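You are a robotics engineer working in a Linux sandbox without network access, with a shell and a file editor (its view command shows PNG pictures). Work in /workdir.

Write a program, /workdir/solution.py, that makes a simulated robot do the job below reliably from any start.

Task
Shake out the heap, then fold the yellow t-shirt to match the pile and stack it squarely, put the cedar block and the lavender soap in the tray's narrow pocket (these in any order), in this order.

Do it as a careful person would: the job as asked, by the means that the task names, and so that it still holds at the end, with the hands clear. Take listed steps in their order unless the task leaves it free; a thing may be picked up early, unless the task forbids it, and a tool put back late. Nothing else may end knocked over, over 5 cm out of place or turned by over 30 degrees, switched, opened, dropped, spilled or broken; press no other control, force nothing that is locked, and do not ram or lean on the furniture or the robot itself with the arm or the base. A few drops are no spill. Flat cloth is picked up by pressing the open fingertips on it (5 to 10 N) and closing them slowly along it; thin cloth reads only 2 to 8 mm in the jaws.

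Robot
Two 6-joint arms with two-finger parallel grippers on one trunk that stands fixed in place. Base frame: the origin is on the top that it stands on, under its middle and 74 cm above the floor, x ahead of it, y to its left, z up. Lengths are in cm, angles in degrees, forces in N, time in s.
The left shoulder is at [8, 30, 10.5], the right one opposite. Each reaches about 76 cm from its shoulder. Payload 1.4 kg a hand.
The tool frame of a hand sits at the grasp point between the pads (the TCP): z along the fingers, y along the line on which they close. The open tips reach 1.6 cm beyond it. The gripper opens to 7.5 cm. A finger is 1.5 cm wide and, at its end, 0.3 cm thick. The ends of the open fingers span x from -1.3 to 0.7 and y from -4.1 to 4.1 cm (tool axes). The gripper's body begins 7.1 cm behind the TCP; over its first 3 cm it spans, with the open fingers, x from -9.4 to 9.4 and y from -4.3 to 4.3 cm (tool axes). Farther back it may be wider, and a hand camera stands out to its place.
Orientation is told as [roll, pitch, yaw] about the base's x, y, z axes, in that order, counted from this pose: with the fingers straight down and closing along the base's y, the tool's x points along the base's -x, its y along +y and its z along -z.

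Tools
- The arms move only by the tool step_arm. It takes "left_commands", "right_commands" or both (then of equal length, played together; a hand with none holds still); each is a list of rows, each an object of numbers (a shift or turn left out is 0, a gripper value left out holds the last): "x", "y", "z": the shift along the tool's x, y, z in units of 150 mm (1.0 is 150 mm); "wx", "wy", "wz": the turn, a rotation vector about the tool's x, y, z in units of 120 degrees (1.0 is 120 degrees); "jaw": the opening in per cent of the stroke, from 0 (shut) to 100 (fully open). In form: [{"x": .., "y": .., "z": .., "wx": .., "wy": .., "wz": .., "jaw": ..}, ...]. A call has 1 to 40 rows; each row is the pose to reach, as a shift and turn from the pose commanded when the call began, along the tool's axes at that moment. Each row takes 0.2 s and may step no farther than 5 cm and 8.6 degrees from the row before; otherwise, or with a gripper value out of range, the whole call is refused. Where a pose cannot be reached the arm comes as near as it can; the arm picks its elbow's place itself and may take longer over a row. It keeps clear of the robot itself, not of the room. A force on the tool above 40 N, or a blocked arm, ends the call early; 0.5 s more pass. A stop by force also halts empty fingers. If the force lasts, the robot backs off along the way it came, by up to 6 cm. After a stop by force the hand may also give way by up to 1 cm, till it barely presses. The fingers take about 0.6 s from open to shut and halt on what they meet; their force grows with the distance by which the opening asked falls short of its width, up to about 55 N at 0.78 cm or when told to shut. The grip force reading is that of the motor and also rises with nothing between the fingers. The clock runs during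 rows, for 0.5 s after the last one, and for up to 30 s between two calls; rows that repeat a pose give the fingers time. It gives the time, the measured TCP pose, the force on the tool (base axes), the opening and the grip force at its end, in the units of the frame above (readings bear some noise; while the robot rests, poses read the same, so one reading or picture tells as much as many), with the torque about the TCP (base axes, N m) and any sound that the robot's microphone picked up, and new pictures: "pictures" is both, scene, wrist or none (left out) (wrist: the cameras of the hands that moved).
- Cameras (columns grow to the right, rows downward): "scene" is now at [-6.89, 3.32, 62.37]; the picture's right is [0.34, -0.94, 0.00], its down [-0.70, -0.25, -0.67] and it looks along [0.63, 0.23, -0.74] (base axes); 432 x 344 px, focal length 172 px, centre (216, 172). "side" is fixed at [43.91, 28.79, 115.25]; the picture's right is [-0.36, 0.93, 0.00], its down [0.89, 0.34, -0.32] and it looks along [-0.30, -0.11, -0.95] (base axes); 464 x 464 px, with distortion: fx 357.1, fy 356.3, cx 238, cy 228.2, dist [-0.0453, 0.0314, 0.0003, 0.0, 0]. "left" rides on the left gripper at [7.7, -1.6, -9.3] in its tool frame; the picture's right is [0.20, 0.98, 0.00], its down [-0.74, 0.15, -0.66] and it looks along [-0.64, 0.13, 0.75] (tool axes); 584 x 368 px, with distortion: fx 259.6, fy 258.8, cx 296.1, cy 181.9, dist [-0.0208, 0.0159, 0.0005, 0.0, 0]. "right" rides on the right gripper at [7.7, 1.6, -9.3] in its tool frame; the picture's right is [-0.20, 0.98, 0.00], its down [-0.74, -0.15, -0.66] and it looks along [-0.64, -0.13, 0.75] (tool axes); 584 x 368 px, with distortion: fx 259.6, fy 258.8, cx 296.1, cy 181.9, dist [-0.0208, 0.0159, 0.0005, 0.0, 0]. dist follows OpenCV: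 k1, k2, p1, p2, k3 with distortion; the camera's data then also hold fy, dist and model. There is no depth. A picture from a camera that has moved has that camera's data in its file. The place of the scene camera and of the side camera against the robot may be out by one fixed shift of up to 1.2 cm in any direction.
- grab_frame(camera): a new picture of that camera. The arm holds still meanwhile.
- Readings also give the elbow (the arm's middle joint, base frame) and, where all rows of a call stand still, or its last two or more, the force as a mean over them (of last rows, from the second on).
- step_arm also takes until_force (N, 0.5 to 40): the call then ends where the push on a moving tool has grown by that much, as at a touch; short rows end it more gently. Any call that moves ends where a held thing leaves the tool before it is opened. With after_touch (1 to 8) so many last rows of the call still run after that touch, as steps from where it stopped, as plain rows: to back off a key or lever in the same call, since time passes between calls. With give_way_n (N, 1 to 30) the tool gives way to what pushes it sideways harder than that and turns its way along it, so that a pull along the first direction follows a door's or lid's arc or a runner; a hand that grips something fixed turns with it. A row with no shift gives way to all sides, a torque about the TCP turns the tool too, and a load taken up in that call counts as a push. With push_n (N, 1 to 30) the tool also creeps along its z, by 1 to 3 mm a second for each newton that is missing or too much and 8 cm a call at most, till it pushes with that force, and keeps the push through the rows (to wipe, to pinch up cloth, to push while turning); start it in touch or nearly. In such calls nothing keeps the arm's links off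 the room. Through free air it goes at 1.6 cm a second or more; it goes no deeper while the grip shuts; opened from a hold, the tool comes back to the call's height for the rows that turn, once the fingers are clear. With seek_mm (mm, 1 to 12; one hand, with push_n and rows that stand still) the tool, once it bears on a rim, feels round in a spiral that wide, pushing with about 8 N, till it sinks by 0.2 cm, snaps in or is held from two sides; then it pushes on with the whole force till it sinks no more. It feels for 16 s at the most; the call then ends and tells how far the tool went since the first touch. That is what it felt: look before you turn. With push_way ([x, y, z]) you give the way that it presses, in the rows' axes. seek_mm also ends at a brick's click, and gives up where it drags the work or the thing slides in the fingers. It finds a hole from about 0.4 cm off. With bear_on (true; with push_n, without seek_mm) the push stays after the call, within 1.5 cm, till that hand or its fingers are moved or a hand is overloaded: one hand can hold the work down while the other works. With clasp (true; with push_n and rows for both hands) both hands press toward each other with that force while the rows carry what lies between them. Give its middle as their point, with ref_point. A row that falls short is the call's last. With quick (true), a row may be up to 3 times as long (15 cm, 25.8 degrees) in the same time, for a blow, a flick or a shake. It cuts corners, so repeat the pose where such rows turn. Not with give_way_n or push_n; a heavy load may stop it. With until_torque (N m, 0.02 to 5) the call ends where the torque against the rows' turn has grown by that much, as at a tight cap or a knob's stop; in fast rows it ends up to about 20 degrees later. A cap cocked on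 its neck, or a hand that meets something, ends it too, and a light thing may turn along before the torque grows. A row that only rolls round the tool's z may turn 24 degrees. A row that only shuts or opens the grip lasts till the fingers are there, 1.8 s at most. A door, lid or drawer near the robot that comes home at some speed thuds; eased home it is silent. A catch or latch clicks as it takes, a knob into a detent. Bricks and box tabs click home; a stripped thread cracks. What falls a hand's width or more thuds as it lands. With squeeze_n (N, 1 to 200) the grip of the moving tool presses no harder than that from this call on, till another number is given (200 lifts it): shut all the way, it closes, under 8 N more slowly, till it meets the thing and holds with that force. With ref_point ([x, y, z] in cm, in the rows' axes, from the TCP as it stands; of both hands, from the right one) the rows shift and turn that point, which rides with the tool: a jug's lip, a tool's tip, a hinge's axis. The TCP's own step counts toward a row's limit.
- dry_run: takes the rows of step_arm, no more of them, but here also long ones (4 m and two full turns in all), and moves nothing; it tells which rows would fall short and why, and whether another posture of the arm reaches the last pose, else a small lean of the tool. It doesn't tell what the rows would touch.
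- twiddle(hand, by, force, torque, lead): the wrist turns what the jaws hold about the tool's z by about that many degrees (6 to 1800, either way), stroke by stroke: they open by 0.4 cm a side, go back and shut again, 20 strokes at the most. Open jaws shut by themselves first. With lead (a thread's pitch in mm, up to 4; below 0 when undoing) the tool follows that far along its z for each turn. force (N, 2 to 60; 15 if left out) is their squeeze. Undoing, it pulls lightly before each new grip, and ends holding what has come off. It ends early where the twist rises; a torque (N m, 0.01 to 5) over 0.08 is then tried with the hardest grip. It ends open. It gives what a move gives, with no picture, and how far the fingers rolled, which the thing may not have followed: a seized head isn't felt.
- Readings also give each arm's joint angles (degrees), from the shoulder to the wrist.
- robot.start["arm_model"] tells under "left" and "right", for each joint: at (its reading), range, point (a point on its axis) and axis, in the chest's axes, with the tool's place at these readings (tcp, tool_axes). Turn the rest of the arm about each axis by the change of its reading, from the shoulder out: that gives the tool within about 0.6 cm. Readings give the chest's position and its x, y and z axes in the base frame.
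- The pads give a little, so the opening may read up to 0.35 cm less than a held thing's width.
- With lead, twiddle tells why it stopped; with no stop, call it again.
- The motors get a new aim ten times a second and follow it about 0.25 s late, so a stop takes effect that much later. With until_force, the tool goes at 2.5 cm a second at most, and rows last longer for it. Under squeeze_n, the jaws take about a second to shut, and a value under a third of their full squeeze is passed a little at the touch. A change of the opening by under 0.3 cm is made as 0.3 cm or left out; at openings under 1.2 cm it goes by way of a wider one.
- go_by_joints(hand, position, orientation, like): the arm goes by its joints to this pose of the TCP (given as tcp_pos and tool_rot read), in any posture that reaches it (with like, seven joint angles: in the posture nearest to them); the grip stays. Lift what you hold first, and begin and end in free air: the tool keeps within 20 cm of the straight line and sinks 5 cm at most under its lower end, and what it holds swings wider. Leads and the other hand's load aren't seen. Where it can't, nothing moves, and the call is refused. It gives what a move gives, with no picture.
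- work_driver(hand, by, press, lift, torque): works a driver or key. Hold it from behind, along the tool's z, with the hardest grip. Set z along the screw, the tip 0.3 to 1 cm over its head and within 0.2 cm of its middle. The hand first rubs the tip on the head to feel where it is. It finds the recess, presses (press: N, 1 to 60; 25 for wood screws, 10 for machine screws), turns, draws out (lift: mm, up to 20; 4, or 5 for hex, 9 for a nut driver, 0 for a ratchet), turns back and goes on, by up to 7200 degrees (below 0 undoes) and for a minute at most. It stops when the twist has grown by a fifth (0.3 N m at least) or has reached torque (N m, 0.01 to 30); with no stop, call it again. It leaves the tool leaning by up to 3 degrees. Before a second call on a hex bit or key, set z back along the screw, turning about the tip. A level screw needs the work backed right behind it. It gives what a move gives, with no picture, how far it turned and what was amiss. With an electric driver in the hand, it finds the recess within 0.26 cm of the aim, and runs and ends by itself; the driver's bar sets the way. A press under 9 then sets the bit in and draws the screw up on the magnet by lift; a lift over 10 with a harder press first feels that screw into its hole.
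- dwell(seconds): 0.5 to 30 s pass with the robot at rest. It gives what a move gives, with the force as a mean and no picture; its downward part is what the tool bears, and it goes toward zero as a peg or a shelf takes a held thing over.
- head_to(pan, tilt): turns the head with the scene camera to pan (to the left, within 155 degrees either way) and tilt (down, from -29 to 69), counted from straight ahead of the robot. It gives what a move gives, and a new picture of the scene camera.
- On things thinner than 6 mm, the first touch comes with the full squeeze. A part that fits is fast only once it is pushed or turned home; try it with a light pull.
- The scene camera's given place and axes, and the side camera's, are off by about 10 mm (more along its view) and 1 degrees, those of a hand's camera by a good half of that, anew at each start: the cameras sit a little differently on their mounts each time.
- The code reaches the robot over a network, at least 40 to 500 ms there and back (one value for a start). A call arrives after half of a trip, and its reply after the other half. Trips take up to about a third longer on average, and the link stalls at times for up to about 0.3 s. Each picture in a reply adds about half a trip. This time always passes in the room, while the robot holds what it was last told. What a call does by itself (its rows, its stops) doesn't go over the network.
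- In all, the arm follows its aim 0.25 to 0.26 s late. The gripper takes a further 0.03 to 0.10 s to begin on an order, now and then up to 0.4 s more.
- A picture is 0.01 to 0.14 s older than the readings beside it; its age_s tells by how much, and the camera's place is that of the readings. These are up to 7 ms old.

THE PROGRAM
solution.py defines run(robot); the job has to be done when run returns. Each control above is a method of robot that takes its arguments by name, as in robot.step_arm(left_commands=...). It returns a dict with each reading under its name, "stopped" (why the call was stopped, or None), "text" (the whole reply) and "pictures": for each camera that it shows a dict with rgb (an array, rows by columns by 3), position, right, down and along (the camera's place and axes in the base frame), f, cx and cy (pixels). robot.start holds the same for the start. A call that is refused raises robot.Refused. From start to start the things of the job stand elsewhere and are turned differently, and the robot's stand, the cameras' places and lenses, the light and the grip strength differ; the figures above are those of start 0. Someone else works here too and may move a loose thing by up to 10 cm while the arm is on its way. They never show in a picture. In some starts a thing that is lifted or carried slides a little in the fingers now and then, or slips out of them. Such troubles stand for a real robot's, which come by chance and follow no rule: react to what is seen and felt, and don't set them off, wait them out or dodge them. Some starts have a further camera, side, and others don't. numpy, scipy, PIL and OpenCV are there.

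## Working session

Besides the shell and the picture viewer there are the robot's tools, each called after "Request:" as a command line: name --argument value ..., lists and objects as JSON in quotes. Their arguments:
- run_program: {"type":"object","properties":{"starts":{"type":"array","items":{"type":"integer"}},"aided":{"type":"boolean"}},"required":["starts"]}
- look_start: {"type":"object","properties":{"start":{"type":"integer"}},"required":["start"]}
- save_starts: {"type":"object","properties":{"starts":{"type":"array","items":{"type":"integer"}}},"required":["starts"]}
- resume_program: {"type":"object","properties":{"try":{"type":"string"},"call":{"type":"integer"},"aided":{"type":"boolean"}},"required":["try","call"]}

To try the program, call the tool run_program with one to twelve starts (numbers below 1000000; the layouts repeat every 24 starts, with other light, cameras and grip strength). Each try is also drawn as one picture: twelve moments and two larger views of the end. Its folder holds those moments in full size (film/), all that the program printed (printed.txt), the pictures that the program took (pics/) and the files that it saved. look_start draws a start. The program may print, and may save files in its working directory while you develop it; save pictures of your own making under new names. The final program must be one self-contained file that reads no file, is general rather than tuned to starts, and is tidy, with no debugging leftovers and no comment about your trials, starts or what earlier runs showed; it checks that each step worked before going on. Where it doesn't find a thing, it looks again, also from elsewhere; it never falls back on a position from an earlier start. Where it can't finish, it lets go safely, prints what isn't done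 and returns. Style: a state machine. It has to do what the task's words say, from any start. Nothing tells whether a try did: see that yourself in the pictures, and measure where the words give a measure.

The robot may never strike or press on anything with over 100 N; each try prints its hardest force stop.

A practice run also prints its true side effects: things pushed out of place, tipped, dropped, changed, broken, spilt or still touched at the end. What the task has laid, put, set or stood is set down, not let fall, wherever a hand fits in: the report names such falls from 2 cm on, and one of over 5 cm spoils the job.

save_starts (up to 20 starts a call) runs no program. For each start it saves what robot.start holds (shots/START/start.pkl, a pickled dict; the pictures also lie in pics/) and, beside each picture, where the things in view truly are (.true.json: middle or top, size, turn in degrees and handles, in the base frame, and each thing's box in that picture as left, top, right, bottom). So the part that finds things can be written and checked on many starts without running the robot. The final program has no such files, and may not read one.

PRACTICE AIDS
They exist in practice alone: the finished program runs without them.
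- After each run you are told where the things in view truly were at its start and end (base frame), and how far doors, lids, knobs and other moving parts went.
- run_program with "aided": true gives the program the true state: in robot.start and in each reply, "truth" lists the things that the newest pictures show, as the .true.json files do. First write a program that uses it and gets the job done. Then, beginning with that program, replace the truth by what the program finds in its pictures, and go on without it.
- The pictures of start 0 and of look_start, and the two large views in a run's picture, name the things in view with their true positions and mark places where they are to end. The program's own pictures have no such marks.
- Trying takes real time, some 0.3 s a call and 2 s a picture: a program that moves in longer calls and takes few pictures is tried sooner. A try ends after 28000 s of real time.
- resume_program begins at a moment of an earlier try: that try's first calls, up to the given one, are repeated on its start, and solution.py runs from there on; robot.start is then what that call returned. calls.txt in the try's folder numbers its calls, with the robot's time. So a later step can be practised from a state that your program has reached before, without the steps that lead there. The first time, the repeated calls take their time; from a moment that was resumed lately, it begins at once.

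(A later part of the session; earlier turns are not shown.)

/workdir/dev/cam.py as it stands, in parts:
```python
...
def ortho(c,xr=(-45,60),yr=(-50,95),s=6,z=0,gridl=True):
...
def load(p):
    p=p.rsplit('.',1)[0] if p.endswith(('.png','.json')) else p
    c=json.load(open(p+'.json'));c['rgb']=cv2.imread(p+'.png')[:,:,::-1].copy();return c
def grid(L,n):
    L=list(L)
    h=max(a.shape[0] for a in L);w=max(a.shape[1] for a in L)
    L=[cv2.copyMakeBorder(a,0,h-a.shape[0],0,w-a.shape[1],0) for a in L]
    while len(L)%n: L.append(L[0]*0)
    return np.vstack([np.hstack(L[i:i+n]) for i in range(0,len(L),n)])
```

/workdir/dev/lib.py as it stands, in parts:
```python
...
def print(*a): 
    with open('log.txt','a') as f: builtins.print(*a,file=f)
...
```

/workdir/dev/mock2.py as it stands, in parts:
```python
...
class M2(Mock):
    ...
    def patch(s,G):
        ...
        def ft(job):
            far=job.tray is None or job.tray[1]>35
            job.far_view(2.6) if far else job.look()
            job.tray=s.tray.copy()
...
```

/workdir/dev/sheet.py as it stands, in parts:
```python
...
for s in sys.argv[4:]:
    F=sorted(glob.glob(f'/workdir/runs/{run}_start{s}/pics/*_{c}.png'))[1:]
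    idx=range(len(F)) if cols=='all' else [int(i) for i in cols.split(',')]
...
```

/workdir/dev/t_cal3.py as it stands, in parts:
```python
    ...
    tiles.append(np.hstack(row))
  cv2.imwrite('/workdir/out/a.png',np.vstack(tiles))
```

Request:
run_program --starts '[26,43,40,30,36,48,32,29,38,41,45,33]' --aided true

```text
start 26: the program ran to its end; ended at 208 s after 166 calls; force stops 0; side effects: tee on the floor; picture: runs/035_start26/film.png
truly, at the start (base frame, cm): yellow t-shirt middle [13.9, 5.1, 3.2], its own corners (two of the hem, then the upper outer ends) [[21.8, 5.5, 0.1], [14.6, 4.7, 0.1], [9.0, 15.0, 0.1], [19.3, -2.7, 0.1]], the middle of its top edge [5.5, 7.4, 0.5], 20% lying open; cedar block middle [23.2, -14.5, 1.0], turned 89.0 degrees; tray's narrow pocket top [1.3, 63.0, 0.4], turned 90.0 degrees; lavender soap middle [13.6, -18.6, 1.0], turned 63.0 degrees; folded t-shirt middle [18.9, 63.2, 3.6], turned 91.0 degrees; folded t-shirt middle [18.1, 63.1, 1.5], turned 89.0 degrees; drawer tray middle [15.5, 63.0, 1.3], turned 90.0 degrees
truly, at the end (base frame, cm): yellow t-shirt middle [42.1, 10.2, -72.6], its own corners (two of the hem, then the upper outer ends) [[47.4, 32.1, -73.6], [40.5, 25.6, -73.7], [37.6, 1.8, -73.9], [56.4, 8.1, -73.0]], the middle of its top edge [38.7, -7.5, -72.8], 40% lying open; cedar block middle [32.9, -32.7, 1.0], turned 2.0 degrees; tray's narrow pocket top [1.3, 63.0, 0.4], turned 90.0 degrees; lavender soap middle [24.8, -33.0, 1.0], turned -179.0 degrees; folded t-shirt middle [18.9, 63.2, 3.6], turned 91.0 degrees; folded t-shirt middle [18.1, 63.1, 1.5], turned 89.0 degrees; drawer tray middle [15.5, 63.0, 1.3], turned 90.0 degrees

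start 43: the program ran to its end; ended at 408 s after 199 calls; force stops 0; side effects: drawer tray was pushed out of place; picture: runs/035_start43/film.png
truly, at the start (base frame, cm): yellow t-shirt middle [18.6, 9.1, 3.2], its own corners (two of the hem, then the upper outer ends) [[26.3, 11.1, 0.1], [19.3, 8.9, 0.1], [11.8, 17.8, 0.1], [25.5, 2.7, 0.1]], the middle of its top edge [9.9, 9.7, 0.5], 21% lying open; cedar block middle [22.8, -15.7, 1.0], turned 73.0 degrees; tray's narrow pocket top [1.3, 63.0, 0.4], turned 90.0 degrees; lavender soap middle [14.6, -17.6, 1.0], turned 84.0 degrees; folded t-shirt middle [18.9, 63.2, 3.6], turned 91.0 degrees; folded t-shirt middle [18.1, 63.1, 1.5], turned 89.0 degrees; drawer tray middle [15.5, 63.0, 1.3], turned 90.0 degrees
truly, at the end (base frame, cm): yellow t-shirt middle [25.5, -10.5, 0.8], its own corners (two of the hem, then the upper outer ends) [[20.8, -15.3, 3.0], [35.2, -13.5, 2.0], [37.4, -15.1, -8.6], [27.0, -17.4, 0.6]], the middle of its top edge [21.9, -22.1, 0.2], 35% lying open; cedar block middle [32.7, -32.8, 1.0], turned 0.0 degrees; tray's narrow pocket top [28.6, 37.2, 0.4], turned 0.0 degrees; lavender soap middle [24.8, -32.9, 1.0], turned 45.0 degrees; drawer tray middle [28.5, 23.0, 1.3], turned 0.0 degrees; folded t-shirt middle [28.7, 19.6, 3.6], turned 0.0 degrees; folded t-shirt middle [28.6, 20.3, 1.5], turned -1.0 degrees

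start 40: the program ran to its end; ended at 371 s after 164 calls; force stops 0; side effects: none; picture: runs/035_start40/film.png
truly, at the start (base frame, cm): yellow t-shirt middle [21.7, 0.8, 3.2], its own corners (two of the hem, then the upper outer ends) [[29.5, 2.2, 0.1], [22.4, 0.6, 0.1], [15.7, 10.1, 0.1], [28.1, -6.2, 0.1]], the middle of its top edge [13.1, 2.1, 0.5], 21% lying open; cedar block middle [31.0, -21.0, 1.0], turned 110.0 degrees; tray's narrow pocket top [8.0, 59.8, 0.4], turned 86.0 degrees; lavender soap middle [22.6, -23.2, 1.0], turned 105.0 degrees; folded t-shirt middle [25.5, 58.9, 3.6], turned 87.0 degrees; folded t-shirt middle [24.8, 59.1, 1.5], turned 86.0 degrees; drawer tray middle [22.2, 58.9, 1.3], turned 86.0 degrees
truly, at the end (base frame, cm): yellow t-shirt middle [26.8, 58.6, 5.8], its own corners (two of the hem, then the upper outer ends) [[19.4, 55.3, 5.1], [20.1, 66.8, 5.6], [22.6, 55.1, 5.7], [23.4, 62.8, 5.7]], the middle of its top edge [13.9, 59.6, 3.7], 30% lying open; cedar block middle [9.2, 62.9, 1.5], turned -94.0 degrees; tray's narrow pocket top [8.7, 59.6, 0.4], turned 86.0 degrees; lavender soap middle [8.6, 55.2, 1.5], turned 86.0 degrees; folded t-shirt middle [25.5, 58.7, 1.5], turned 85.0 degrees; drawer tray middle [22.8, 58.6, 1.3], turned 86.0 degrees

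start 30: the program ran to its end; ended at 303 s after 137 calls; force stops 0; side effects: none; picture: runs/035_start30/film.png
truly, at the start (base frame, cm): yellow t-shirt middle [14.8, 3.4, 3.2], its own corners (two of the hem, then the upper outer ends) [[22.7, 3.4, 0.1], [15.4, 3.0, 0.1], [10.3, 13.5, 0.1], [19.9, -4.6, 0.1]], the middle of its top edge [6.5, 6.1, 0.5], 20% lying open; cedar block middle [26.1, -18.9, 1.0], turned 100.0 degrees; tray's narrow pocket top [8.4, 58.7, 0.4], turned 91.0 degrees; lavender soap middle [18.1, -24.0, 1.0], turned 90.0 degrees; folded t-shirt middle [26.0, 59.1, 3.6], turned 91.0 degrees; folded t-shirt middle [25.2, 58.9, 1.5], turned 90.0 degrees; drawer tray middle [22.6, 58.9, 1.3], turned 91.0 degrees
truly, at the end (base frame, cm): yellow t-shirt middle [26.0, 59.3, 5.9], its own corners (two of the hem, then the upper outer ends) [[18.5, 57.0, 5.9], [18.8, 65.2, 5.3], [20.9, 65.6, 5.7], [22.4, 65.0, 6.5]], the middle of its top edge [14.4, 60.6, 3.2], 29% lying open; cedar block middle [38.1, -34.9, 1.0], turned -179.0 degrees; tray's narrow pocket top [9.1, 58.4, 0.4], turned 90.0 degrees; lavender soap middle [24.7, -35.0, 1.0], turned 2.0 degrees; folded t-shirt middle [26.6, 58.7, 3.6], turned 91.0 degrees; folded t-shirt middle [25.9, 58.5, 1.5], turned 90.0 degrees; drawer tray middle [23.3, 58.4, 1.3], turned 90.0 degrees

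start 36: the program ran to its end; ended at 331 s after 158 calls; force stops 0; side effects: none; picture: runs/035_start36/film.png
truly, at the start (base frame, cm): yellow t-shirt middle [28.9, -11.4, 3.2], its own corners (two of the hem, then the upper outer ends) [[36.4, -13.8, 0.1], [29.4, -11.9, 0.1], [27.9, -0.4, 0.1], [31.2, -20.5, 0.1]], the middle of its top edge [21.9, -6.2, 0.5], 20% lying open; cedar block middle [39.6, -33.1, 1.0], turned 76.0 degrees; tray's narrow pocket top [15.8, 44.0, 0.4], turned 89.0 degrees; lavender soap middle [28.3, -35.6, 1.0], turned 84.0 degrees; folded t-shirt middle [33.3, 44.0, 3.6], turned 90.0 degrees; folded t-shirt middle [32.6, 43.9, 1.5], turned 88.0 degrees; drawer tray middle [30.0, 43.8, 1.3], turned 89.0 degrees
truly, at the end (base frame, cm): yellow t-shirt middle [33.5, 44.1, 5.9], its own corners (two of the hem, then the upper outer ends) [[29.6, 42.0, 5.3], [30.9, 54.0, 4.0], [30.3, 42.5, 5.8], [28.2, 49.9, 5.9]], the middle of its top edge [20.4, 45.9, 4.5], 32% lying open; cedar block middle [16.5, 52.7, 1.5], turned 89.0 degrees; tray's narrow pocket top [16.2, 44.0, 0.4], turned 89.0 degrees; lavender soap middle [15.9, 44.9, 1.5], turned 89.0 degrees; folded t-shirt middle [31.9, 44.2, 3.6], turned 90.0 degrees; drawer tray middle [30.4, 43.7, 1.3], turned 89.0 degrees; folded t-shirt middle [32.9, 43.8, 1.5], turned 88.0 degrees

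start 48: the program ran to its end; ended at 450 s after 185 calls; force stops 1, the hardest at 40 N; side effects: none; picture: runs/035_start48/film.png
truly, at the start (base frame, cm): yellow t-shirt middle [27.8, 14.9, 3.2], its own corners (two of the hem, then the upper outer ends) [[35.7, 15.4, 0.1], [28.5, 14.5, 0.1], [22.8, 24.7, 0.1], [33.3, 7.2, 0.1]], the middle of its top edge [19.4, 17.1, 0.5], 20% lying open; cedar block middle [36.3, -16.6, 1.0], turned 81.0 degrees; tray's narrow pocket top [16.3, 63.0, 0.4], turned 90.0 degrees; lavender soap middle [28.9, -13.7, 1.0], turned 62.0 degrees; folded t-shirt middle [33.9, 63.2, 3.6], turned 91.0 degrees; folded t-shirt middle [33.1, 63.1, 1.5], turned 89.0 degrees; drawer tray middle [30.5, 63.0, 1.3], turned 90.0 degrees
truly, at the end (base frame, cm): yellow t-shirt middle [26.4, -11.6, 1.2], its own corners (two of the hem, then the upper outer ends) [[22.9, -19.8, 2.2], [30.8, -22.2, 1.0], [24.4, -13.7, 1.9], [31.2, -16.5, 0.6]], the middle of its top edge [22.6, -22.6, 0.2], 28% lying open; cedar block middle [17.4, 67.6, 1.5], turned 90.0 degrees; tray's narrow pocket top [17.1, 63.8, 0.4], turned 89.0 degrees; lavender soap middle [17.1, 60.0, 1.5], turned 89.0 degrees; drawer tray middle [31.3, 63.5, 1.3], turned 89.0 degrees; folded t-shirt middle [34.7, 63.6, 3.6], turned 89.0 degrees; folded t-shirt middle [33.9, 63.6, 1.5], turned 88.0 degrees

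start 32: the program ran to its end; ended at 374 s after 166 calls; force stops 0; side effects: none; picture: runs/035_start32/film.png
truly, at the start (base frame, cm): yellow t-shirt middle [35.0, -0.3, 3.2], its own corners (two of the hem, then the upper outer ends) [[43.0, -0.5, 0.1], [35.7, -0.7, 0.1], [31.0, 10.0, 0.1], [39.8, -8.4, 0.1]], the middle of its top edge [26.9, 2.7, 0.5], 20% lying open; cedar block middle [36.6, -24.4, 1.0], turned 73.0 degrees; tray's narrow pocket top [13.3, 53.0, 0.4], turned 90.0 degrees; lavender soap middle [28.6, -26.4, 1.0], turned 76.0 degrees; folded t-shirt middle [30.9, 53.3, 3.6], turned 91.0 degrees; folded t-shirt middle [30.1, 53.1, 1.5], turned 89.0 degrees; drawer tray middle [27.5, 53.1, 1.3], turned 90.0 degrees
truly, at the end (base frame, cm): yellow t-shirt middle [26.7, -13.2, 1.3], its own corners (two of the hem, then the upper outer ends) [[25.9, -18.6, 2.8], [32.1, -16.5, 3.9], [25.4, -15.6, 1.8], [30.5, -17.5, 1.0]], the middle of its top edge [25.3, -25.4, 0.2], 28% lying open; cedar block middle [13.9, 57.1, 1.5], turned 87.0 degrees; tray's narrow pocket top [13.8, 53.6, 0.4], turned 88.0 degrees; lavender soap middle [13.3, 49.6, 1.5], turned 88.0 degrees; folded t-shirt middle [31.4, 53.0, 3.6], turned 88.0 degrees; drawer tray middle [28.0, 53.0, 1.3], turned 88.0 degrees; folded t-shirt middle [30.6, 53.1, 1.5], turned 87.0 degrees

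start 29: the program ran to its end; ended at 392 s after 149 calls; force stops 0; side effects: none; picture: runs/035_start29/film.png
truly, at the start (base frame, cm): yellow t-shirt middle [22.5, 1.1, 3.2], its own corners (two of the hem, then the upper outer ends) [[30.4, 0.5, 0.1], [23.1, 0.7, 0.1], [18.8, 11.5, 0.1], [26.9, -7.2, 0.1]], the middle of its top edge [14.5, 4.4, 0.5], 21% lying open; cedar block middle [33.6, -22.3, 1.0], turned 118.0 degrees; tray's narrow pocket top [10.7, 58.2, 0.4], turned 91.0 degrees; lavender soap middle [22.1, -19.7, 1.0], turned 118.0 degrees; folded t-shirt middle [28.3, 58.6, 3.6], turned 91.0 degrees; folded t-shirt middle [27.5, 58.4, 1.5], turned 90.0 degrees; drawer tray middle [24.9, 58.4, 1.3], turned 91.0 degrees
truly, at the end (base frame, cm): yellow t-shirt middle [28.5, 60.1, 5.6], its own corners (two of the hem, then the upper outer ends) [[21.5, 58.2, 4.8], [25.6, 69.9, 2.5], [24.8, 57.5, 5.7], [23.2, 66.8, 5.8]], the middle of its top edge [17.4, 62.6, 2.3], 30% lying open; cedar block middle [11.8, 62.7, 1.5], turned -92.0 degrees; tray's narrow pocket top [11.8, 58.9, 0.4], turned 88.0 degrees; lavender soap middle [11.3, 55.0, 1.5], turned -90.0 degrees; folded t-shirt middle [29.3, 58.7, 3.6], turned 87.0 degrees; folded t-shirt middle [28.6, 58.6, 1.5], turned 87.0 degrees; drawer tray middle [26.0, 58.5, 1.3], turned 88.0 degrees

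start 38: the program ran to its end; ended at 381 s after 162 calls; force stops 0; side effects: none; picture: runs/035_start38/film.png
truly, at the start (base frame, cm): yellow t-shirt middle [30.9, -0.4, 3.2], its own corners (two of the hem, then the upper outer ends) [[38.8, -1.1, 0.1], [31.5, -0.8, 0.1], [27.4, 10.1, 0.1], [35.2, -8.8, 0.1]], the middle of its top edge [22.9, 3.1, 0.5], 21% lying open; cedar block middle [36.5, -26.5, 1.0], turned 94.0 degrees; tray's narrow pocket top [12.5, 54.1, 0.4], turned 89.0 degrees; lavender soap middle [26.8, -27.1, 1.0], turned 84.0 degrees; folded t-shirt middle [30.1, 54.1, 3.6], turned 90.0 degrees; folded t-shirt middle [29.3, 54.0, 1.5], turned 88.0 degrees; drawer tray middle [26.7, 53.9, 1.3], turned 89.0 degrees
truly, at the end (base frame, cm): yellow t-shirt middle [29.5, 54.9, 5.8], its own corners (two of the hem, then the upper outer ends) [[23.9, 50.4, 5.2], [25.3, 65.1, 4.2], [25.8, 54.0, 5.2], [24.9, 59.7, 6.2]], the middle of its top edge [19.0, 56.0, 4.8], 32% lying open; cedar block middle [13.2, 58.7, 1.5], turned 88.0 degrees; tray's narrow pocket top [13.3, 54.4, 0.4], turned 89.0 degrees; lavender soap middle [13.0, 50.9, 1.5], turned 88.0 degrees; folded t-shirt middle [29.8, 54.4, 3.6], turned 87.0 degrees; drawer tray middle [27.5, 54.1, 1.3], turned 89.0 degrees; folded t-shirt middle [30.2, 54.2, 1.5], turned 88.0 degrees

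start 41: the program ran to its end; ended at 409 s after 192 calls; force stops 0; side effects: none; picture: runs/035_start41/film.png
truly, at the start (base frame, cm): yellow t-shirt middle [25.6, 12.6, 3.2], its own corners (two of the hem, then the upper outer ends) [[32.9, 15.8, 0.1], [26.4, 12.5, 0.1], [17.6, 20.2, 0.1], [33.4, 7.3, 0.1]], the middle of its top edge [17.0, 11.9, 0.5], 20% lying open; cedar block middle [37.2, -17.1, 1.0], turned 110.0 degrees; tray's narrow pocket top [13.0, 64.5, 0.4], turned 88.0 degrees; lavender soap middle [29.3, -15.1, 1.0], turned 108.0 degrees; folded t-shirt middle [30.6, 64.0, 3.6], turned 88.0 degrees; folded t-shirt middle [29.9, 64.0, 1.5], turned 87.0 degrees; drawer tray middle [27.2, 63.9, 1.3], turned 88.0 degrees
truly, at the end (base frame, cm): yellow t-shirt middle [38.4, 63.7, 5.1], its own corners (two of the hem, then the upper outer ends) [[43.2, 61.3, 6.1], [44.2, 73.4, 6.2], [43.7, 60.2, 2.8], [43.7, 69.4, 4.7]], the middle of its top edge [50.3, 65.6, 0.2], 30% lying open; cedar block middle [14.7, 67.2, 1.5], turned -93.0 degrees; tray's narrow pocket top [14.1, 64.2, 0.4], turned 87.0 degrees; lavender soap middle [14.0, 59.8, 1.5], turned -94.0 degrees; drawer tray middle [28.2, 63.4, 1.3], turned 87.0 degrees; folded t-shirt middle [30.8, 63.7, 1.5], turned 87.0 degrees; folded t-shirt middle [31.5, 65.1, 3.6], turned 92.0 degrees

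start 45: the program ran to its end; ended at 500 s after 199 calls; force stops 0; side effects: drawer tray was pushed out of place; picture: runs/035_start45/film.png
truly, at the start (base frame, cm): yellow t-shirt middle [18.5, 2.8, 3.2], its own corners (two of the hem, then the upper outer ends) [[26.0, 5.3, 0.1], [19.2, 2.6, 0.1], [11.1, 11.1, 0.1], [25.8, -3.2, 0.1]], the middle of its top edge [9.8, 2.8, 0.5], 20% lying open; cedar block middle [33.8, -22.5, 1.0], turned 81.0 degrees; tray's narrow pocket top [11.3, 58.0, 0.4], turned 90.0 degrees; lavender soap middle [24.0, -22.9, 1.0], turned 84.0 degrees; folded t-shirt middle [28.9, 58.2, 3.6], turned 91.0 degrees; folded t-shirt middle [28.1, 58.1, 1.5], turned 89.0 degrees; drawer tray middle [25.5, 58.0, 1.3], turned 90.0 degrees
truly, at the end (base frame, cm): yellow t-shirt middle [30.7, 64.4, 5.7], its own corners (two of the hem, then the upper outer ends) [[25.7, 62.0, 5.2], [29.5, 74.6, 3.7], [28.1, 63.4, 5.2], [25.9, 72.3, 5.9]], the middle of its top edge [20.3, 68.8, 2.8], 31% lying open; cedar block middle [15.1, 69.9, 1.5], turned 79.0 degrees; tray's narrow pocket top [14.0, 66.4, 0.4], turned 80.0 degrees; lavender soap middle [13.7, 62.1, 1.5], turned 80.0 degrees; folded t-shirt middle [31.3, 63.7, 3.6], turned 80.0 degrees; folded t-shirt middle [30.7, 64.1, 1.5], turned 79.0 degrees; drawer tray middle [28.0, 63.9, 1.3], turned 80.0 degrees

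start 33: the program ran to its end; ended at 363 s after 163 calls; force stops 0; side effects: none; picture: runs/035_start33/film.png
truly, at the start (base frame, cm): yellow t-shirt middle [33.5, 8.4, 3.2], its own corners (two of the hem, then the upper outer ends) [[41.4, 7.8, 0.1], [34.1, 8.0, 0.1], [29.9, 18.8, 0.1], [37.9, 0.1, 0.1]], the middle of its top edge [25.5, 11.8, 0.5], 21% lying open; cedar block middle [39.7, -13.0, 1.0], turned 90.0 degrees; tray's narrow pocket top [16.3, 63.0, 0.4], turned 90.0 degrees; lavender soap middle [27.1, -13.1, 1.0], turned 85.0 degrees; folded t-shirt middle [33.9, 63.2, 3.6], turned 91.0 degrees; folded t-shirt middle [33.1, 63.1, 1.5], turned 89.0 degrees; drawer tray middle [30.5, 63.0, 1.3], turned 90.0 degrees
truly, at the end (base frame, cm): yellow t-shirt middle [33.7, 65.6, 5.8], its own corners (two of the hem, then the upper outer ends) [[28.0, 62.7, 5.5], [29.5, 74.7, 4.0], [30.8, 64.3, 5.2], [28.5, 73.2, 5.6]], the middle of its top edge [23.5, 69.7, 2.2], 30% lying open; cedar block middle [16.9, 67.7, 1.5], turned -90.0 degrees; tray's narrow pocket top [17.0, 63.7, 0.4], turned 90.0 degrees; lavender soap middle [16.8, 59.7, 1.5], turned 90.0 degrees; drawer tray middle [31.2, 63.6, 1.3], turned 90.0 degrees; folded t-shirt middle [34.5, 63.9, 3.6], turned 90.0 degrees; folded t-shirt middle [33.8, 63.7, 1.5], turned 89.0 degrees
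```

```bash
cd /workdir/dev; cp ../src/e_job.py e_job_035.py; for s in 26 43 40 30 36 48 32 29 38 41 45 33; do echo "== $s"; grep -h "^[a-z_]*: \|Not done\|Trace\|   > " ../runs/035_start$s/log.txt | cut -c1-170 | uniq -c | head -12; done
```

```text
== 26
      1    > right hand out of reach, approached as far as the arm can: row 5 (row 5: the arm would meet the robot's body; short by 1.3 cm and 0.0 degrees)
      1 clear_area: the fingers missed the soap
      1 shake_out: the hands did not get to the shirt
      1    > right hand out of reach, approached as far as the arm can: row 5 (row 5: the arm would meet the other arm; short by 0.6 cm and 1.0 degrees)
      1    > the left forearm leant on something, up to 15 N
      1 shake_out: the hands did not get to the shirt
      1    > the left forearm leant on something, up to 8 N
      1    > the left forearm leant on something, up to 9 N
      3 draw_in: the shirt is not in view
      3 hand_over: the block is no longer where it was
      1 Not done: the shirt is not in its place.
      1 Not done: the block is not in its place.
== 43
      1    > right hand out of reach, approached as far as the arm can: row 1 (row 1: the arm would meet the other arm; short by 1.7 cm and 1.0 degrees)
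      1    > right hand out of reach, approached as far as the arm can: row 1 (row 1: the arm would meet the other arm; short by 2.9 cm and 3.0 degrees)
      1 fold_far: a hand fell short of its way
      1    > left hand out of reach, approached as far as the arm can: row 5 (row 5: the arm would meet the other arm; short by 3.2 cm and 9.0 degrees)
      1    > right hand out of reach, approached as far as the arm can: row 5 (row 5: the arm would meet the other arm; short by 2.3 cm and 6.0 degrees)
      1 fold_far: the hands did not get to the shirt
      1    > right hand out of reach, approached as far as the arm can: row 12 (row 12: the arm would meet the robot's body; short by 0.9 cm and 0.0 degrees)
      1    > right hand out of reach, approached as far as the arm can: row 1 (row 1: the arm would meet the robot's body; short by 1.7 cm and 1.0 degrees)
      2    > right hand out of reach, approached as far as the arm can: row 1 (row 1: the arm would meet the robot's body; short by 1.8 cm and 1.0 degrees)
      1    > left hand out of reach, approached as far as the arm can: row 36 (row 36: the arm would meet the robot's body; short by 0.3 cm and 0.0 degrees)
      1    > left hand out of reach, approached as far as the arm can: row 1 (row 1: the arm would meet the robot's body; short by 1.9 cm and 3.0 degrees)
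      1 fetch_tray: the tray did not follow
== 40
      1 clear_area: the fingers missed the soap
== 30
      3 hand_over: the block is no longer where it was
      1 Not done: the block is not in its place.
      1 Not done: the soap is not in its place.
== 36
      1    > left hand out of reach, approached as far as the arm can: row 1 (row 1: the arm would meet the robot's body; short by 0.6 cm and 0.0 degrees)
      1    > left hand out of reach, approached as far as the arm can: row 1 (row 1: the arm would meet the robot's body; short by 3.4 cm and 4.0 degrees)
      1 stow: the fingers missed the soap
== 48
      1 clear_area: the fingers missed the soap
      1    > left hand out of reach, approached as far as the arm can: row 2 (row 2: the arm would meet the robot's body; short by 0.9 cm and 0.0 degrees)
      1    > left hand out of reach, approached as far as the arm can: row 1 (row 1: the arm would meet the robot's body; short by 2.3 cm and 3.0 degrees)
      1 draw_up: the hands did not get to the shirt
      2 draw_up: the fingers caught no cloth
      1 Not done: the shirt is not in its place.
== 32
      1    > left hand out of reach, approached as far as the arm can: row 28 (row 28: the arm would meet the robot's body; short by 0.7 cm and 0.0 degrees)
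      1    > left hand out of reach, approached as far as the arm can: row 1 (row 1: the arm would meet the robot's body; short by 2.1 cm and 4.0 degrees)
      1 fetch_tray: the tray did not follow
      1    > left hand out of reach, approached as far as the arm can: row 2 (row 2: the arm would meet the robot's body; short by 0.5 cm and 0.0 degrees)
      1    > left hand out of reach, approached as far as the arm can: row 1 (row 1: the arm would meet the robot's body; short by 2.0 cm and 3.0 degrees)
      1 fetch_tray: the tray did not follow
      1    > left hand out of reach, approached as far as the arm can: row 1 (row 1: the arm would meet the robot's body; short by 0.0 cm and 3.0 degrees)
      1    > left hand out of reach, approached as far as the arm can: row 1 (row 1: the arm would meet the robot's body; short by 0.7 cm and 0.0 degrees)
      1    > left hand out of reach, approached as far as the arm can: row 1 (row 1: the arm would meet the robot's body; short by 0.3 cm and 0.0 degrees)
      1    > left hand out of reach, approached as far as the arm can: row 1 (row 1: the arm would meet the robot's body; short by 1.5 cm and 2.0 degrees)
      1 fetch_tray: the tray did not follow
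      1 Not done: the shirt is not in its place.
== 29
== 38
      1 clear_area: the fingers missed the soap
      1    > left hand out of reach, approached as far as the arm can: row 2 (row 2: the arm would meet the robot's body; short by 0.9 cm and 0.0 degrees)
      1    > left hand out of reach, approached as far as the arm can: row 1 (row 1: the arm would meet the robot's body; short by 2.8 cm and 4.0 degrees)
== 41
      1    > left hand out of reach, approached as far as the arm can: row 2 (row 2: the arm would meet the robot's body; short by 0.6 cm and 0.0 degrees)
      1    > left hand out of reach, approached as far as the arm can: row 1 (row 1: the arm would meet the robot's body; short by 2.7 cm and 5.0 degrees)
      3 stack: the fingers caught no cloth
      1 hand_over: a thing slipped from the right hand
      1 Not done: the shirt is not in its place.
== 45
      1    > left hand out of reach, approached as far as the arm can: row 1 (row 1: the arm would meet the robot's body; short by 0.5 cm and 0.0 degrees)
      1    > left hand out of reach, approached as far as the arm can: row 1 (row 1: the arm would meet the robot's body; short by 3.3 cm and 4.0 degrees)
      1 stow: the soap did not go into the pocket
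== 33
      1 clear_area: the fingers missed the block
```

```bash
cd /workdir/dev; cat > states.py <<'EOF'
"""states.py RUN state[:k],state.. starts... -> out/a.png ; side picture after the k-th (default last) scene picture of a state. env S (scale), X, Y (ranges), Z, T (transpose), N"""
import sys,glob,re,os
from cam import *
run,names=sys.argv[1],sys.argv[2].split(',');E=os.environ.get;S=float(E('S',4.6));X=eval(E('X','4,54'));Y=eval(E('Y','-30,28'))
def pics(s):
    d=glob.glob(f'/workdir/runs/{run}_start{s}')[0]; F=sorted(glob.glob(d+'/pics/*_side.png'))[1:]; out=[]; last=None
    for l in open(d+'/log.txt'):
        m=re.match(r'\[\d+\] \w+ (\S+)',l)
        if m: last=m[1]
        if l.startswith('   shirt') and len(out)<len(F): out.append((last,F[len(out)]))
    return out
rows=[]
for s in sys.argv[3:]:
    P=pics(s); row=[]
    for n in names:
        n,_,k=n.partition(':'); c=[f for st,f in P if st.split('/')[0]==n and 'far_view' not in st and not st.endswith('/look')]
        try: f=c[int(k or -1)]
        except IndexError: f=None
        a=ortho(load(f),xr=X,yr=Y,s=S,gridl=False,z=float(E('Z',0))) if f else np.zeros((10,10,3),np.uint8)
        if f: cv2.putText(a,f'{s} {n} {f.split("/")[-1][:3]}',(3,14),0,.45,(0,255,255),1)
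        row.append(a)
    rows.append(row)
L=sum(rows,[]) ; n=int(E('N',0)) or len(names)
cv2.imwrite('/workdir/out/a.png',grid(L,n))
EOF
grep -n "def ortho" -A8 cam.py | head -14; S=3.7 N=9 python3 states.py 035 shake_out,spread,fold_near 26 43 40 30 36 48 32 29 38 41 45 33
```

```text
11:def ortho(c,xr=(-45,60),yr=(-50,95),s=6,z=0,gridl=True):
12-    xs=np.arange(xr[1],xr[0],-1/s);ys=np.arange(yr[1],yr[0],-1/s)
13-    X,Y=np.meshgrid(xs,ys,indexing='ij')
14-    uv=np.nan_to_num(project(c,np.stack([X,Y,X*0+z],-1)),nan=-10).astype(np.float32)
15-    im=cv2.remap(np.ascontiguousarray(c['rgb'][:,:,::-1]),uv[...,0],uv[...,1],cv2.INTER_CUBIC)
16-    if gridl:
17-        for x in range(-100,100,10):
18-            for y in range(-100,100,10):
19-                p=(int((yr[1]-y)*s),int((xr[1]-x)*s)); cv2.drawMarker(im,p,(255,255,0),0,5)
```

View /workdir/out/a.png

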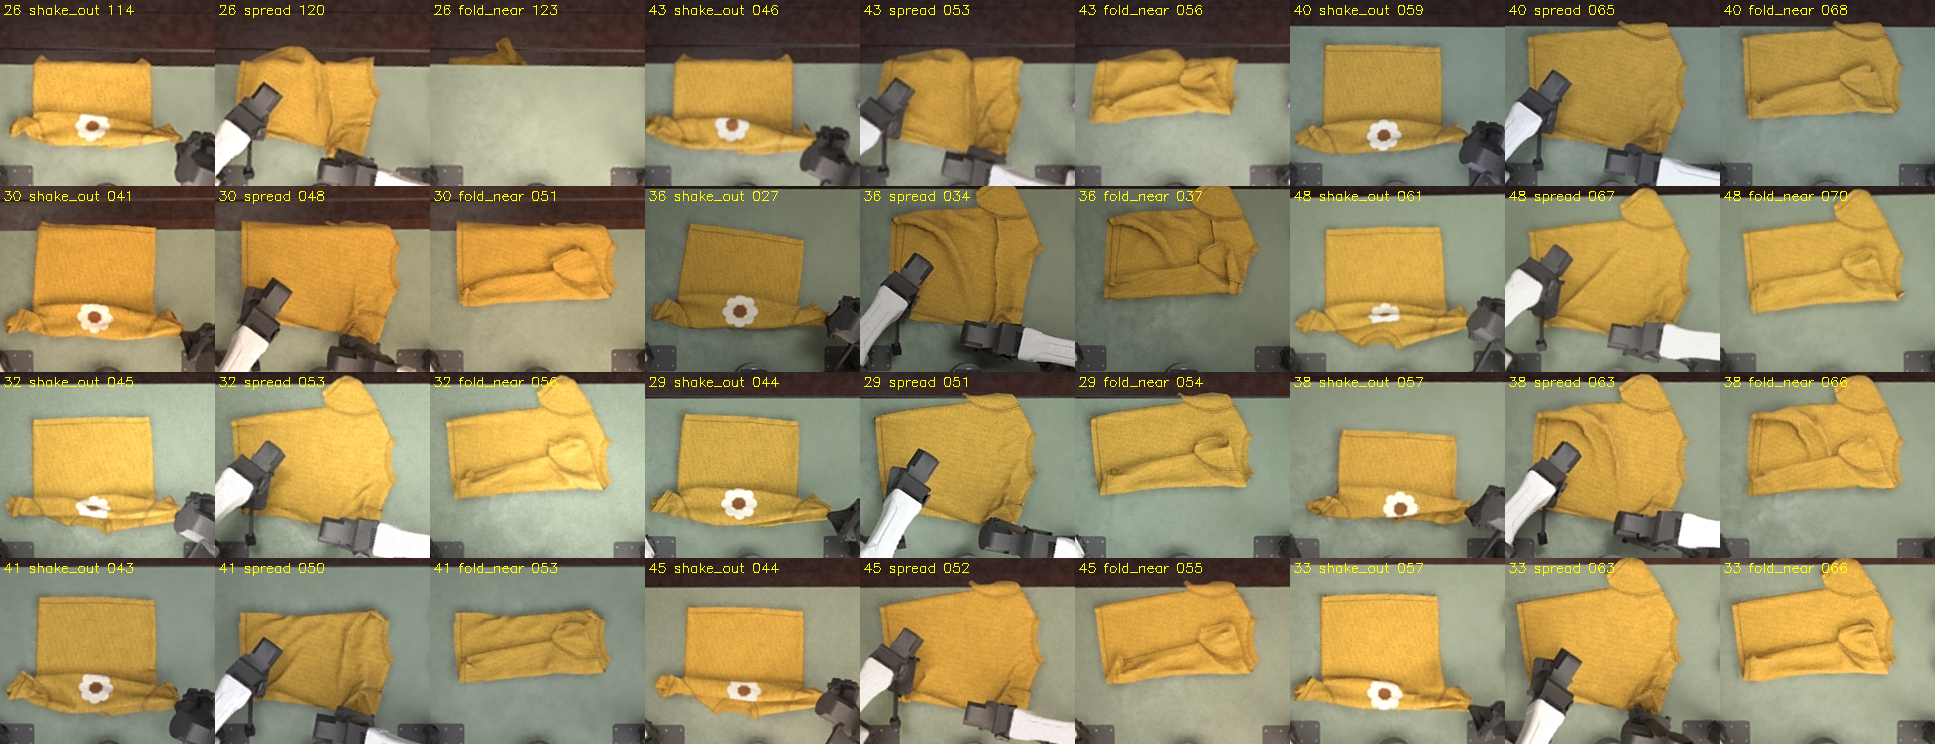

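```bash
cd /workdir/dev; S=4.3 N=8 X=6,48 Y=-31,24 python3 states.py 035 draw_in,fold_far,draw_out,fold_half 40 30 36 48 32 29 38 41 45 33; cp ../out/a.png ../out/b.png;  S=5 N=6 X=10,46 Y=-27,36 Z=4 python3 states.py 035 draw_up,shift_tray,stack 40 30 36 48 29 38 41 45 33
```

```text
(no output)
```

View /workdir/out/b.png

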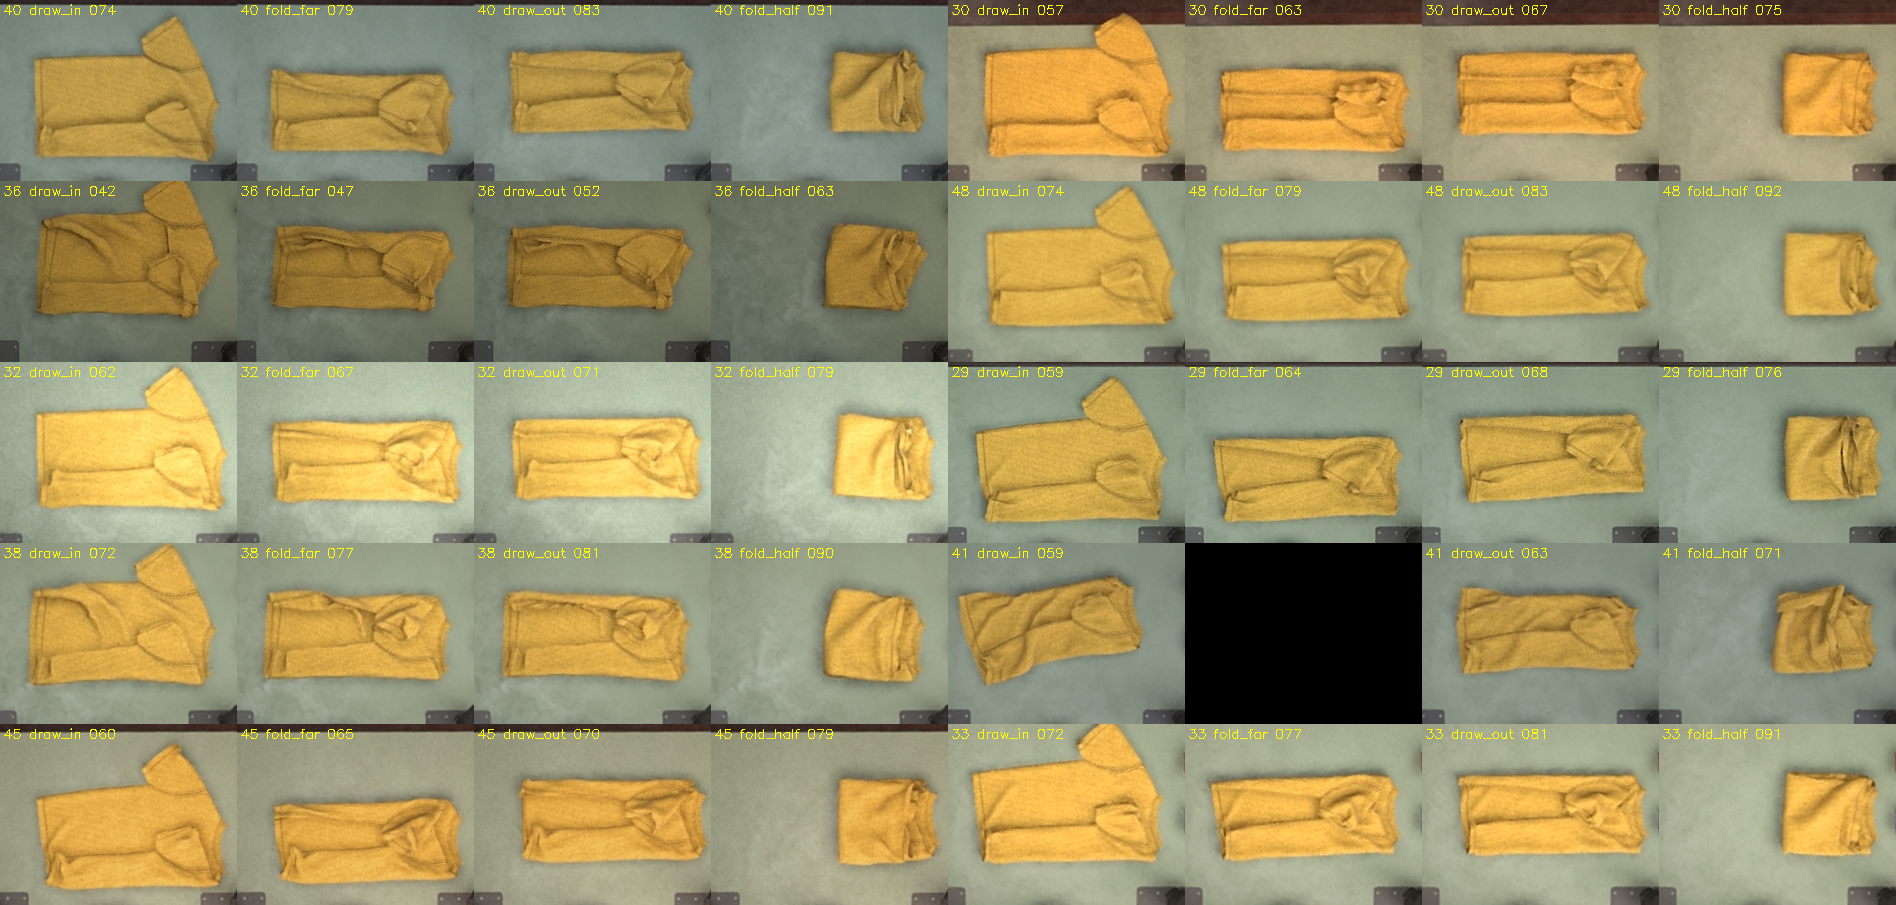

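View /workdir/out/a.png

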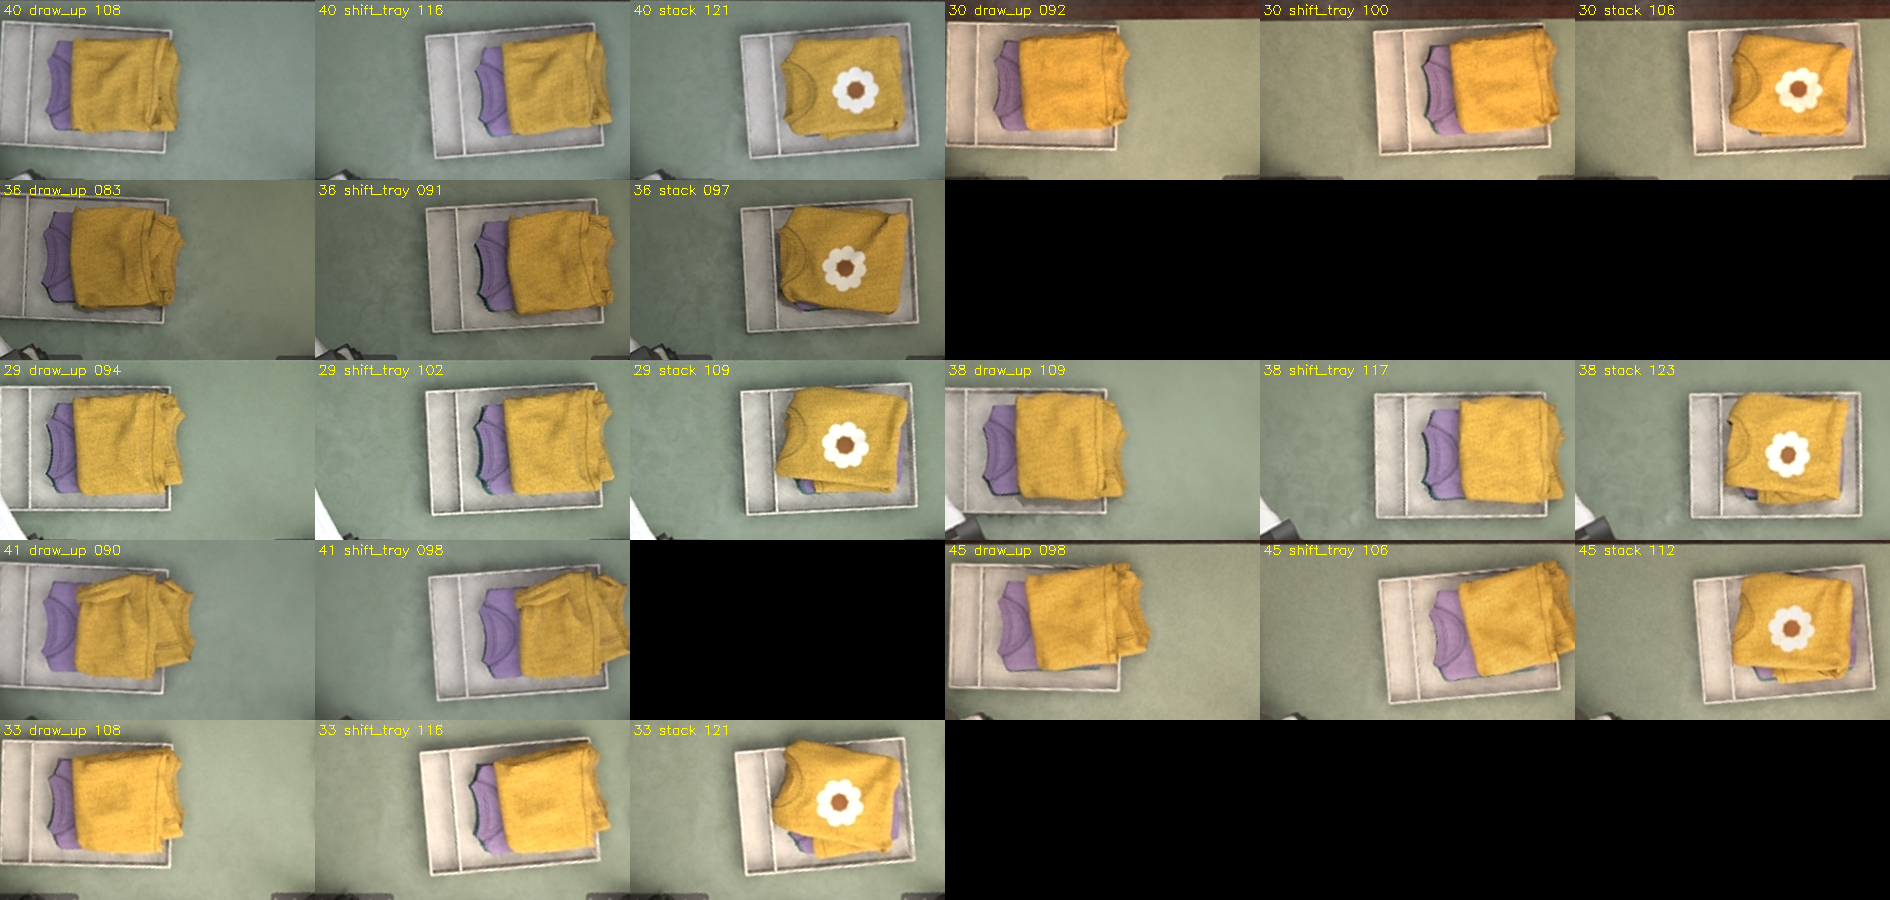

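```bash
cd /workdir/runs; python3 - <<'EOF'
import re
for s in (29,40):
    last=None;out=[];pt=pr=0;t=r=0
    for l in open(f'035_start{s}/log.txt'):
        m=re.match(r'\[(\d+)\] \w+ (\w+)\S* t=([\d.]+) real=(\d+)',l)
        if m:
            if m[2]!=last and last: out.append('%s@%d %d/%d'%(last,n0,t-pt,r-pr)); pt,pr=t,r
            if m[2]!=last: n0=int(m[1])
            last,t,r=m[2],float(m[3]),int(m[4])
    print(s,' | '.join(out),r)
EOF
grep -h -B4 "missed the soap\|missed the block" 035_start{40,48,38,33}/log.txt | grep -v "^--" | cut -c1-190; grep -h "^take" 035_start{30,26}/log.txt | cut -c1-200; grep -h "^errors" 035_start*/log.txt | cut -c1-70 | awk '{print $3}' | tr '\n' ' '
```

```text
29 survey@1 5/8 | gauge_arms@5 31/52 | clear_area@18 33/52 | shake_out@32 19/286 | spread@38 16/172 | fold_near@42 8/124 | draw_in@45 12/102 | fold_far@49 13/84 | draw_out@53 10/80 | fold_half@57 22/166 | fetch_tray@64 26/44 | draw_up@74 19/148 | shift_tray@80 18/86 | stack@87 24/262 | return_tray@93 29/114 | hand_over@104 19/22 | stow@113 32/46 | hand_over@129 16/20 1912
40 survey@1 4/7 | gauge_arms@5 25/45 | clear_area@18 21/34 | recover@26 8/12 | clear_area@37 12/24 | shake_out@46 22/317 | spread@53 14/145 | fold_near@57 7/77 | draw_in@60 20/164 | fold_far@65 17/135 | draw_out@69 13/111 | fold_half@73 20/148 | fetch_tray@80 23/46 | draw_up@90 16/154 | shift_tray@96 14/84 | stack@103 15/166 | return_tray@108 26/81 | hand_over@119 16/22 | stow@128 26/36 | hand_over@144 14/19 1866
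[22] step clear_area/put/let_go/aside t=43.6 real=76 | r [24.5,-42.8,15.2] [0,0,0] F[3,0,1] o5.15 g0
[24] step clear_area/take t=46.0 real=80 | r [22.9,-23.4,11.1] [0,0,-78] F[2,-1,1] o7.5 g0
take soap [ 22.7 -23.3] 102 [(np.float64(1.1), array([ 22.6, -23. ]), 104)] [-78.   0.   0.]
[25] step clear_area/take t=51.2 real=86 | r [22.6,-23.1,2.1] [0,0,-78] F[0,0,0] o0.0 g10
clear_area: the fingers missed the soap
[22] step clear_area/put/let_go/aside t=55.5 real=86 | r [24.4,-42.2,15.2] [-1,0,2] F[3,0,2] o5.15 g0
[24] step clear_area/take t=58.5 real=90 | r [28.9,-13.5,11.0] [0,0,66] F[-4,-2,-3] o7.5 g0
take soap [ 29.1 -13.6] 64 [(np.float64(0.9), array([ 29. , -13.8]), 64)] [64.  0.  0.]
[25] step clear_area/take t=64.5 real=97 | r [29.1,-13.6,2.0] [0,0,66] F[-1,0,0] o0.0 g27
clear_area: the fingers missed the soap
[22] step clear_area/put/let_go/aside t=49.2 real=83 | r [24.7,-42.0,15.0] [0,0,2] F[1,0,0] o5.11 g0
[24] step clear_area/take t=51.6 real=87 | r [27.5,-27.2,10.9] [0,0,82] F[1,0,0] o7.49 g0
take soap [ 27.1 -27.3] 80 [(np.float64(1.0), array([ 26.8, -26.9]), 84)] [80.  0.  0.]
[25] step clear_area/take t=57.5 real=93 | r [27.3,-27.0,1.9] [0,0,82] F[1,0,1] o0.0 g18
clear_area: the fingers missed the soap
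   shirt [[[41.4,7.8,0.1],[34.1,8.0,0.1],[29.9,18.8,0.1],[37.9,0.1,0.1]],'neck',[25.5,11.8,0.5],'open',0.21,'top',11.1]
[18] step clear_area/take t=32.9 real=58 | r [39.7,-13.3,11.1] [0,0,87] F[-3,-1,-2] o7.5 g0
take block [ 39.8 -13. ] 88 [(np.float64(1.0), array([ 39.6, -13.1]), 92)] [88.  0.  0.]
[19] step clear_area/take t=38.8 real=65 | r [39.8,-13.4,2.2] [0,0,87] F[-1,-1,0] o0.0 g34
clear_area: the fingers missed the block
take block [ 26.1 -18.9] 96 [(np.float64(0.9), array([ 25.8, -19.1]), 100)] [-84.   0.   0.]
take soap [ 18.1 -24. ] 88 [(np.float64(1.3), array([ 18.2, -24. ]), 92)] [88.  0.  0.]
take block [ 38.4 -35. ] 2 [(np.float64(10.0), array([ 39.1, -34.3]), 96)] [2. 0. 0.]
take block [ 38.4 -34.9] 4 [(np.float64(10.0), array([ 39.1, -34.3]), 76)] [4. 0. 0.]
take block [ 38.4 -34.9] 4 [(np.float64(10.0), array([ 39.1, -34.3]), 76)] [4. 0. 0.]
take block [ 23.3 -14.6] 86 [(np.float64(0.7), array([ 23.3, -14.4]), 92)] [86.  0.  0.]
take soap [ 13.6 -18.7] 64 [(np.float64(0.6), array([ 13.6, -18.7]), 62), (np.float64(3.4), array([  6.9, -24.7]), 2)] [-26.   0.   0.]
take soap [ 13.6 -18.7] 62 [(np.float64(0.7), array([ 13.5, -18.6]), 64)] [-28. -15.   0.]
take block [ 33.4 -32.8] 178 [(np.float64(5.8), array([ 34. , -31.2]), 70)] [-2.  0.  0.]
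take block [ 33.4 -32.8] 178 [(np.float64(5.9), array([ 34.1, -31.2]), 68)] [-2.  0.  0.]
take block [ 33.4 -32.9] 178 [(np.float64(5.8), array([ 34. , -31.2]), 70)] [-2.  0.  0.]
4 4 4 4 4 4 4 4 4 4 4 4 4 4 4 4 4 4 4 4 4 4 4 4 
```

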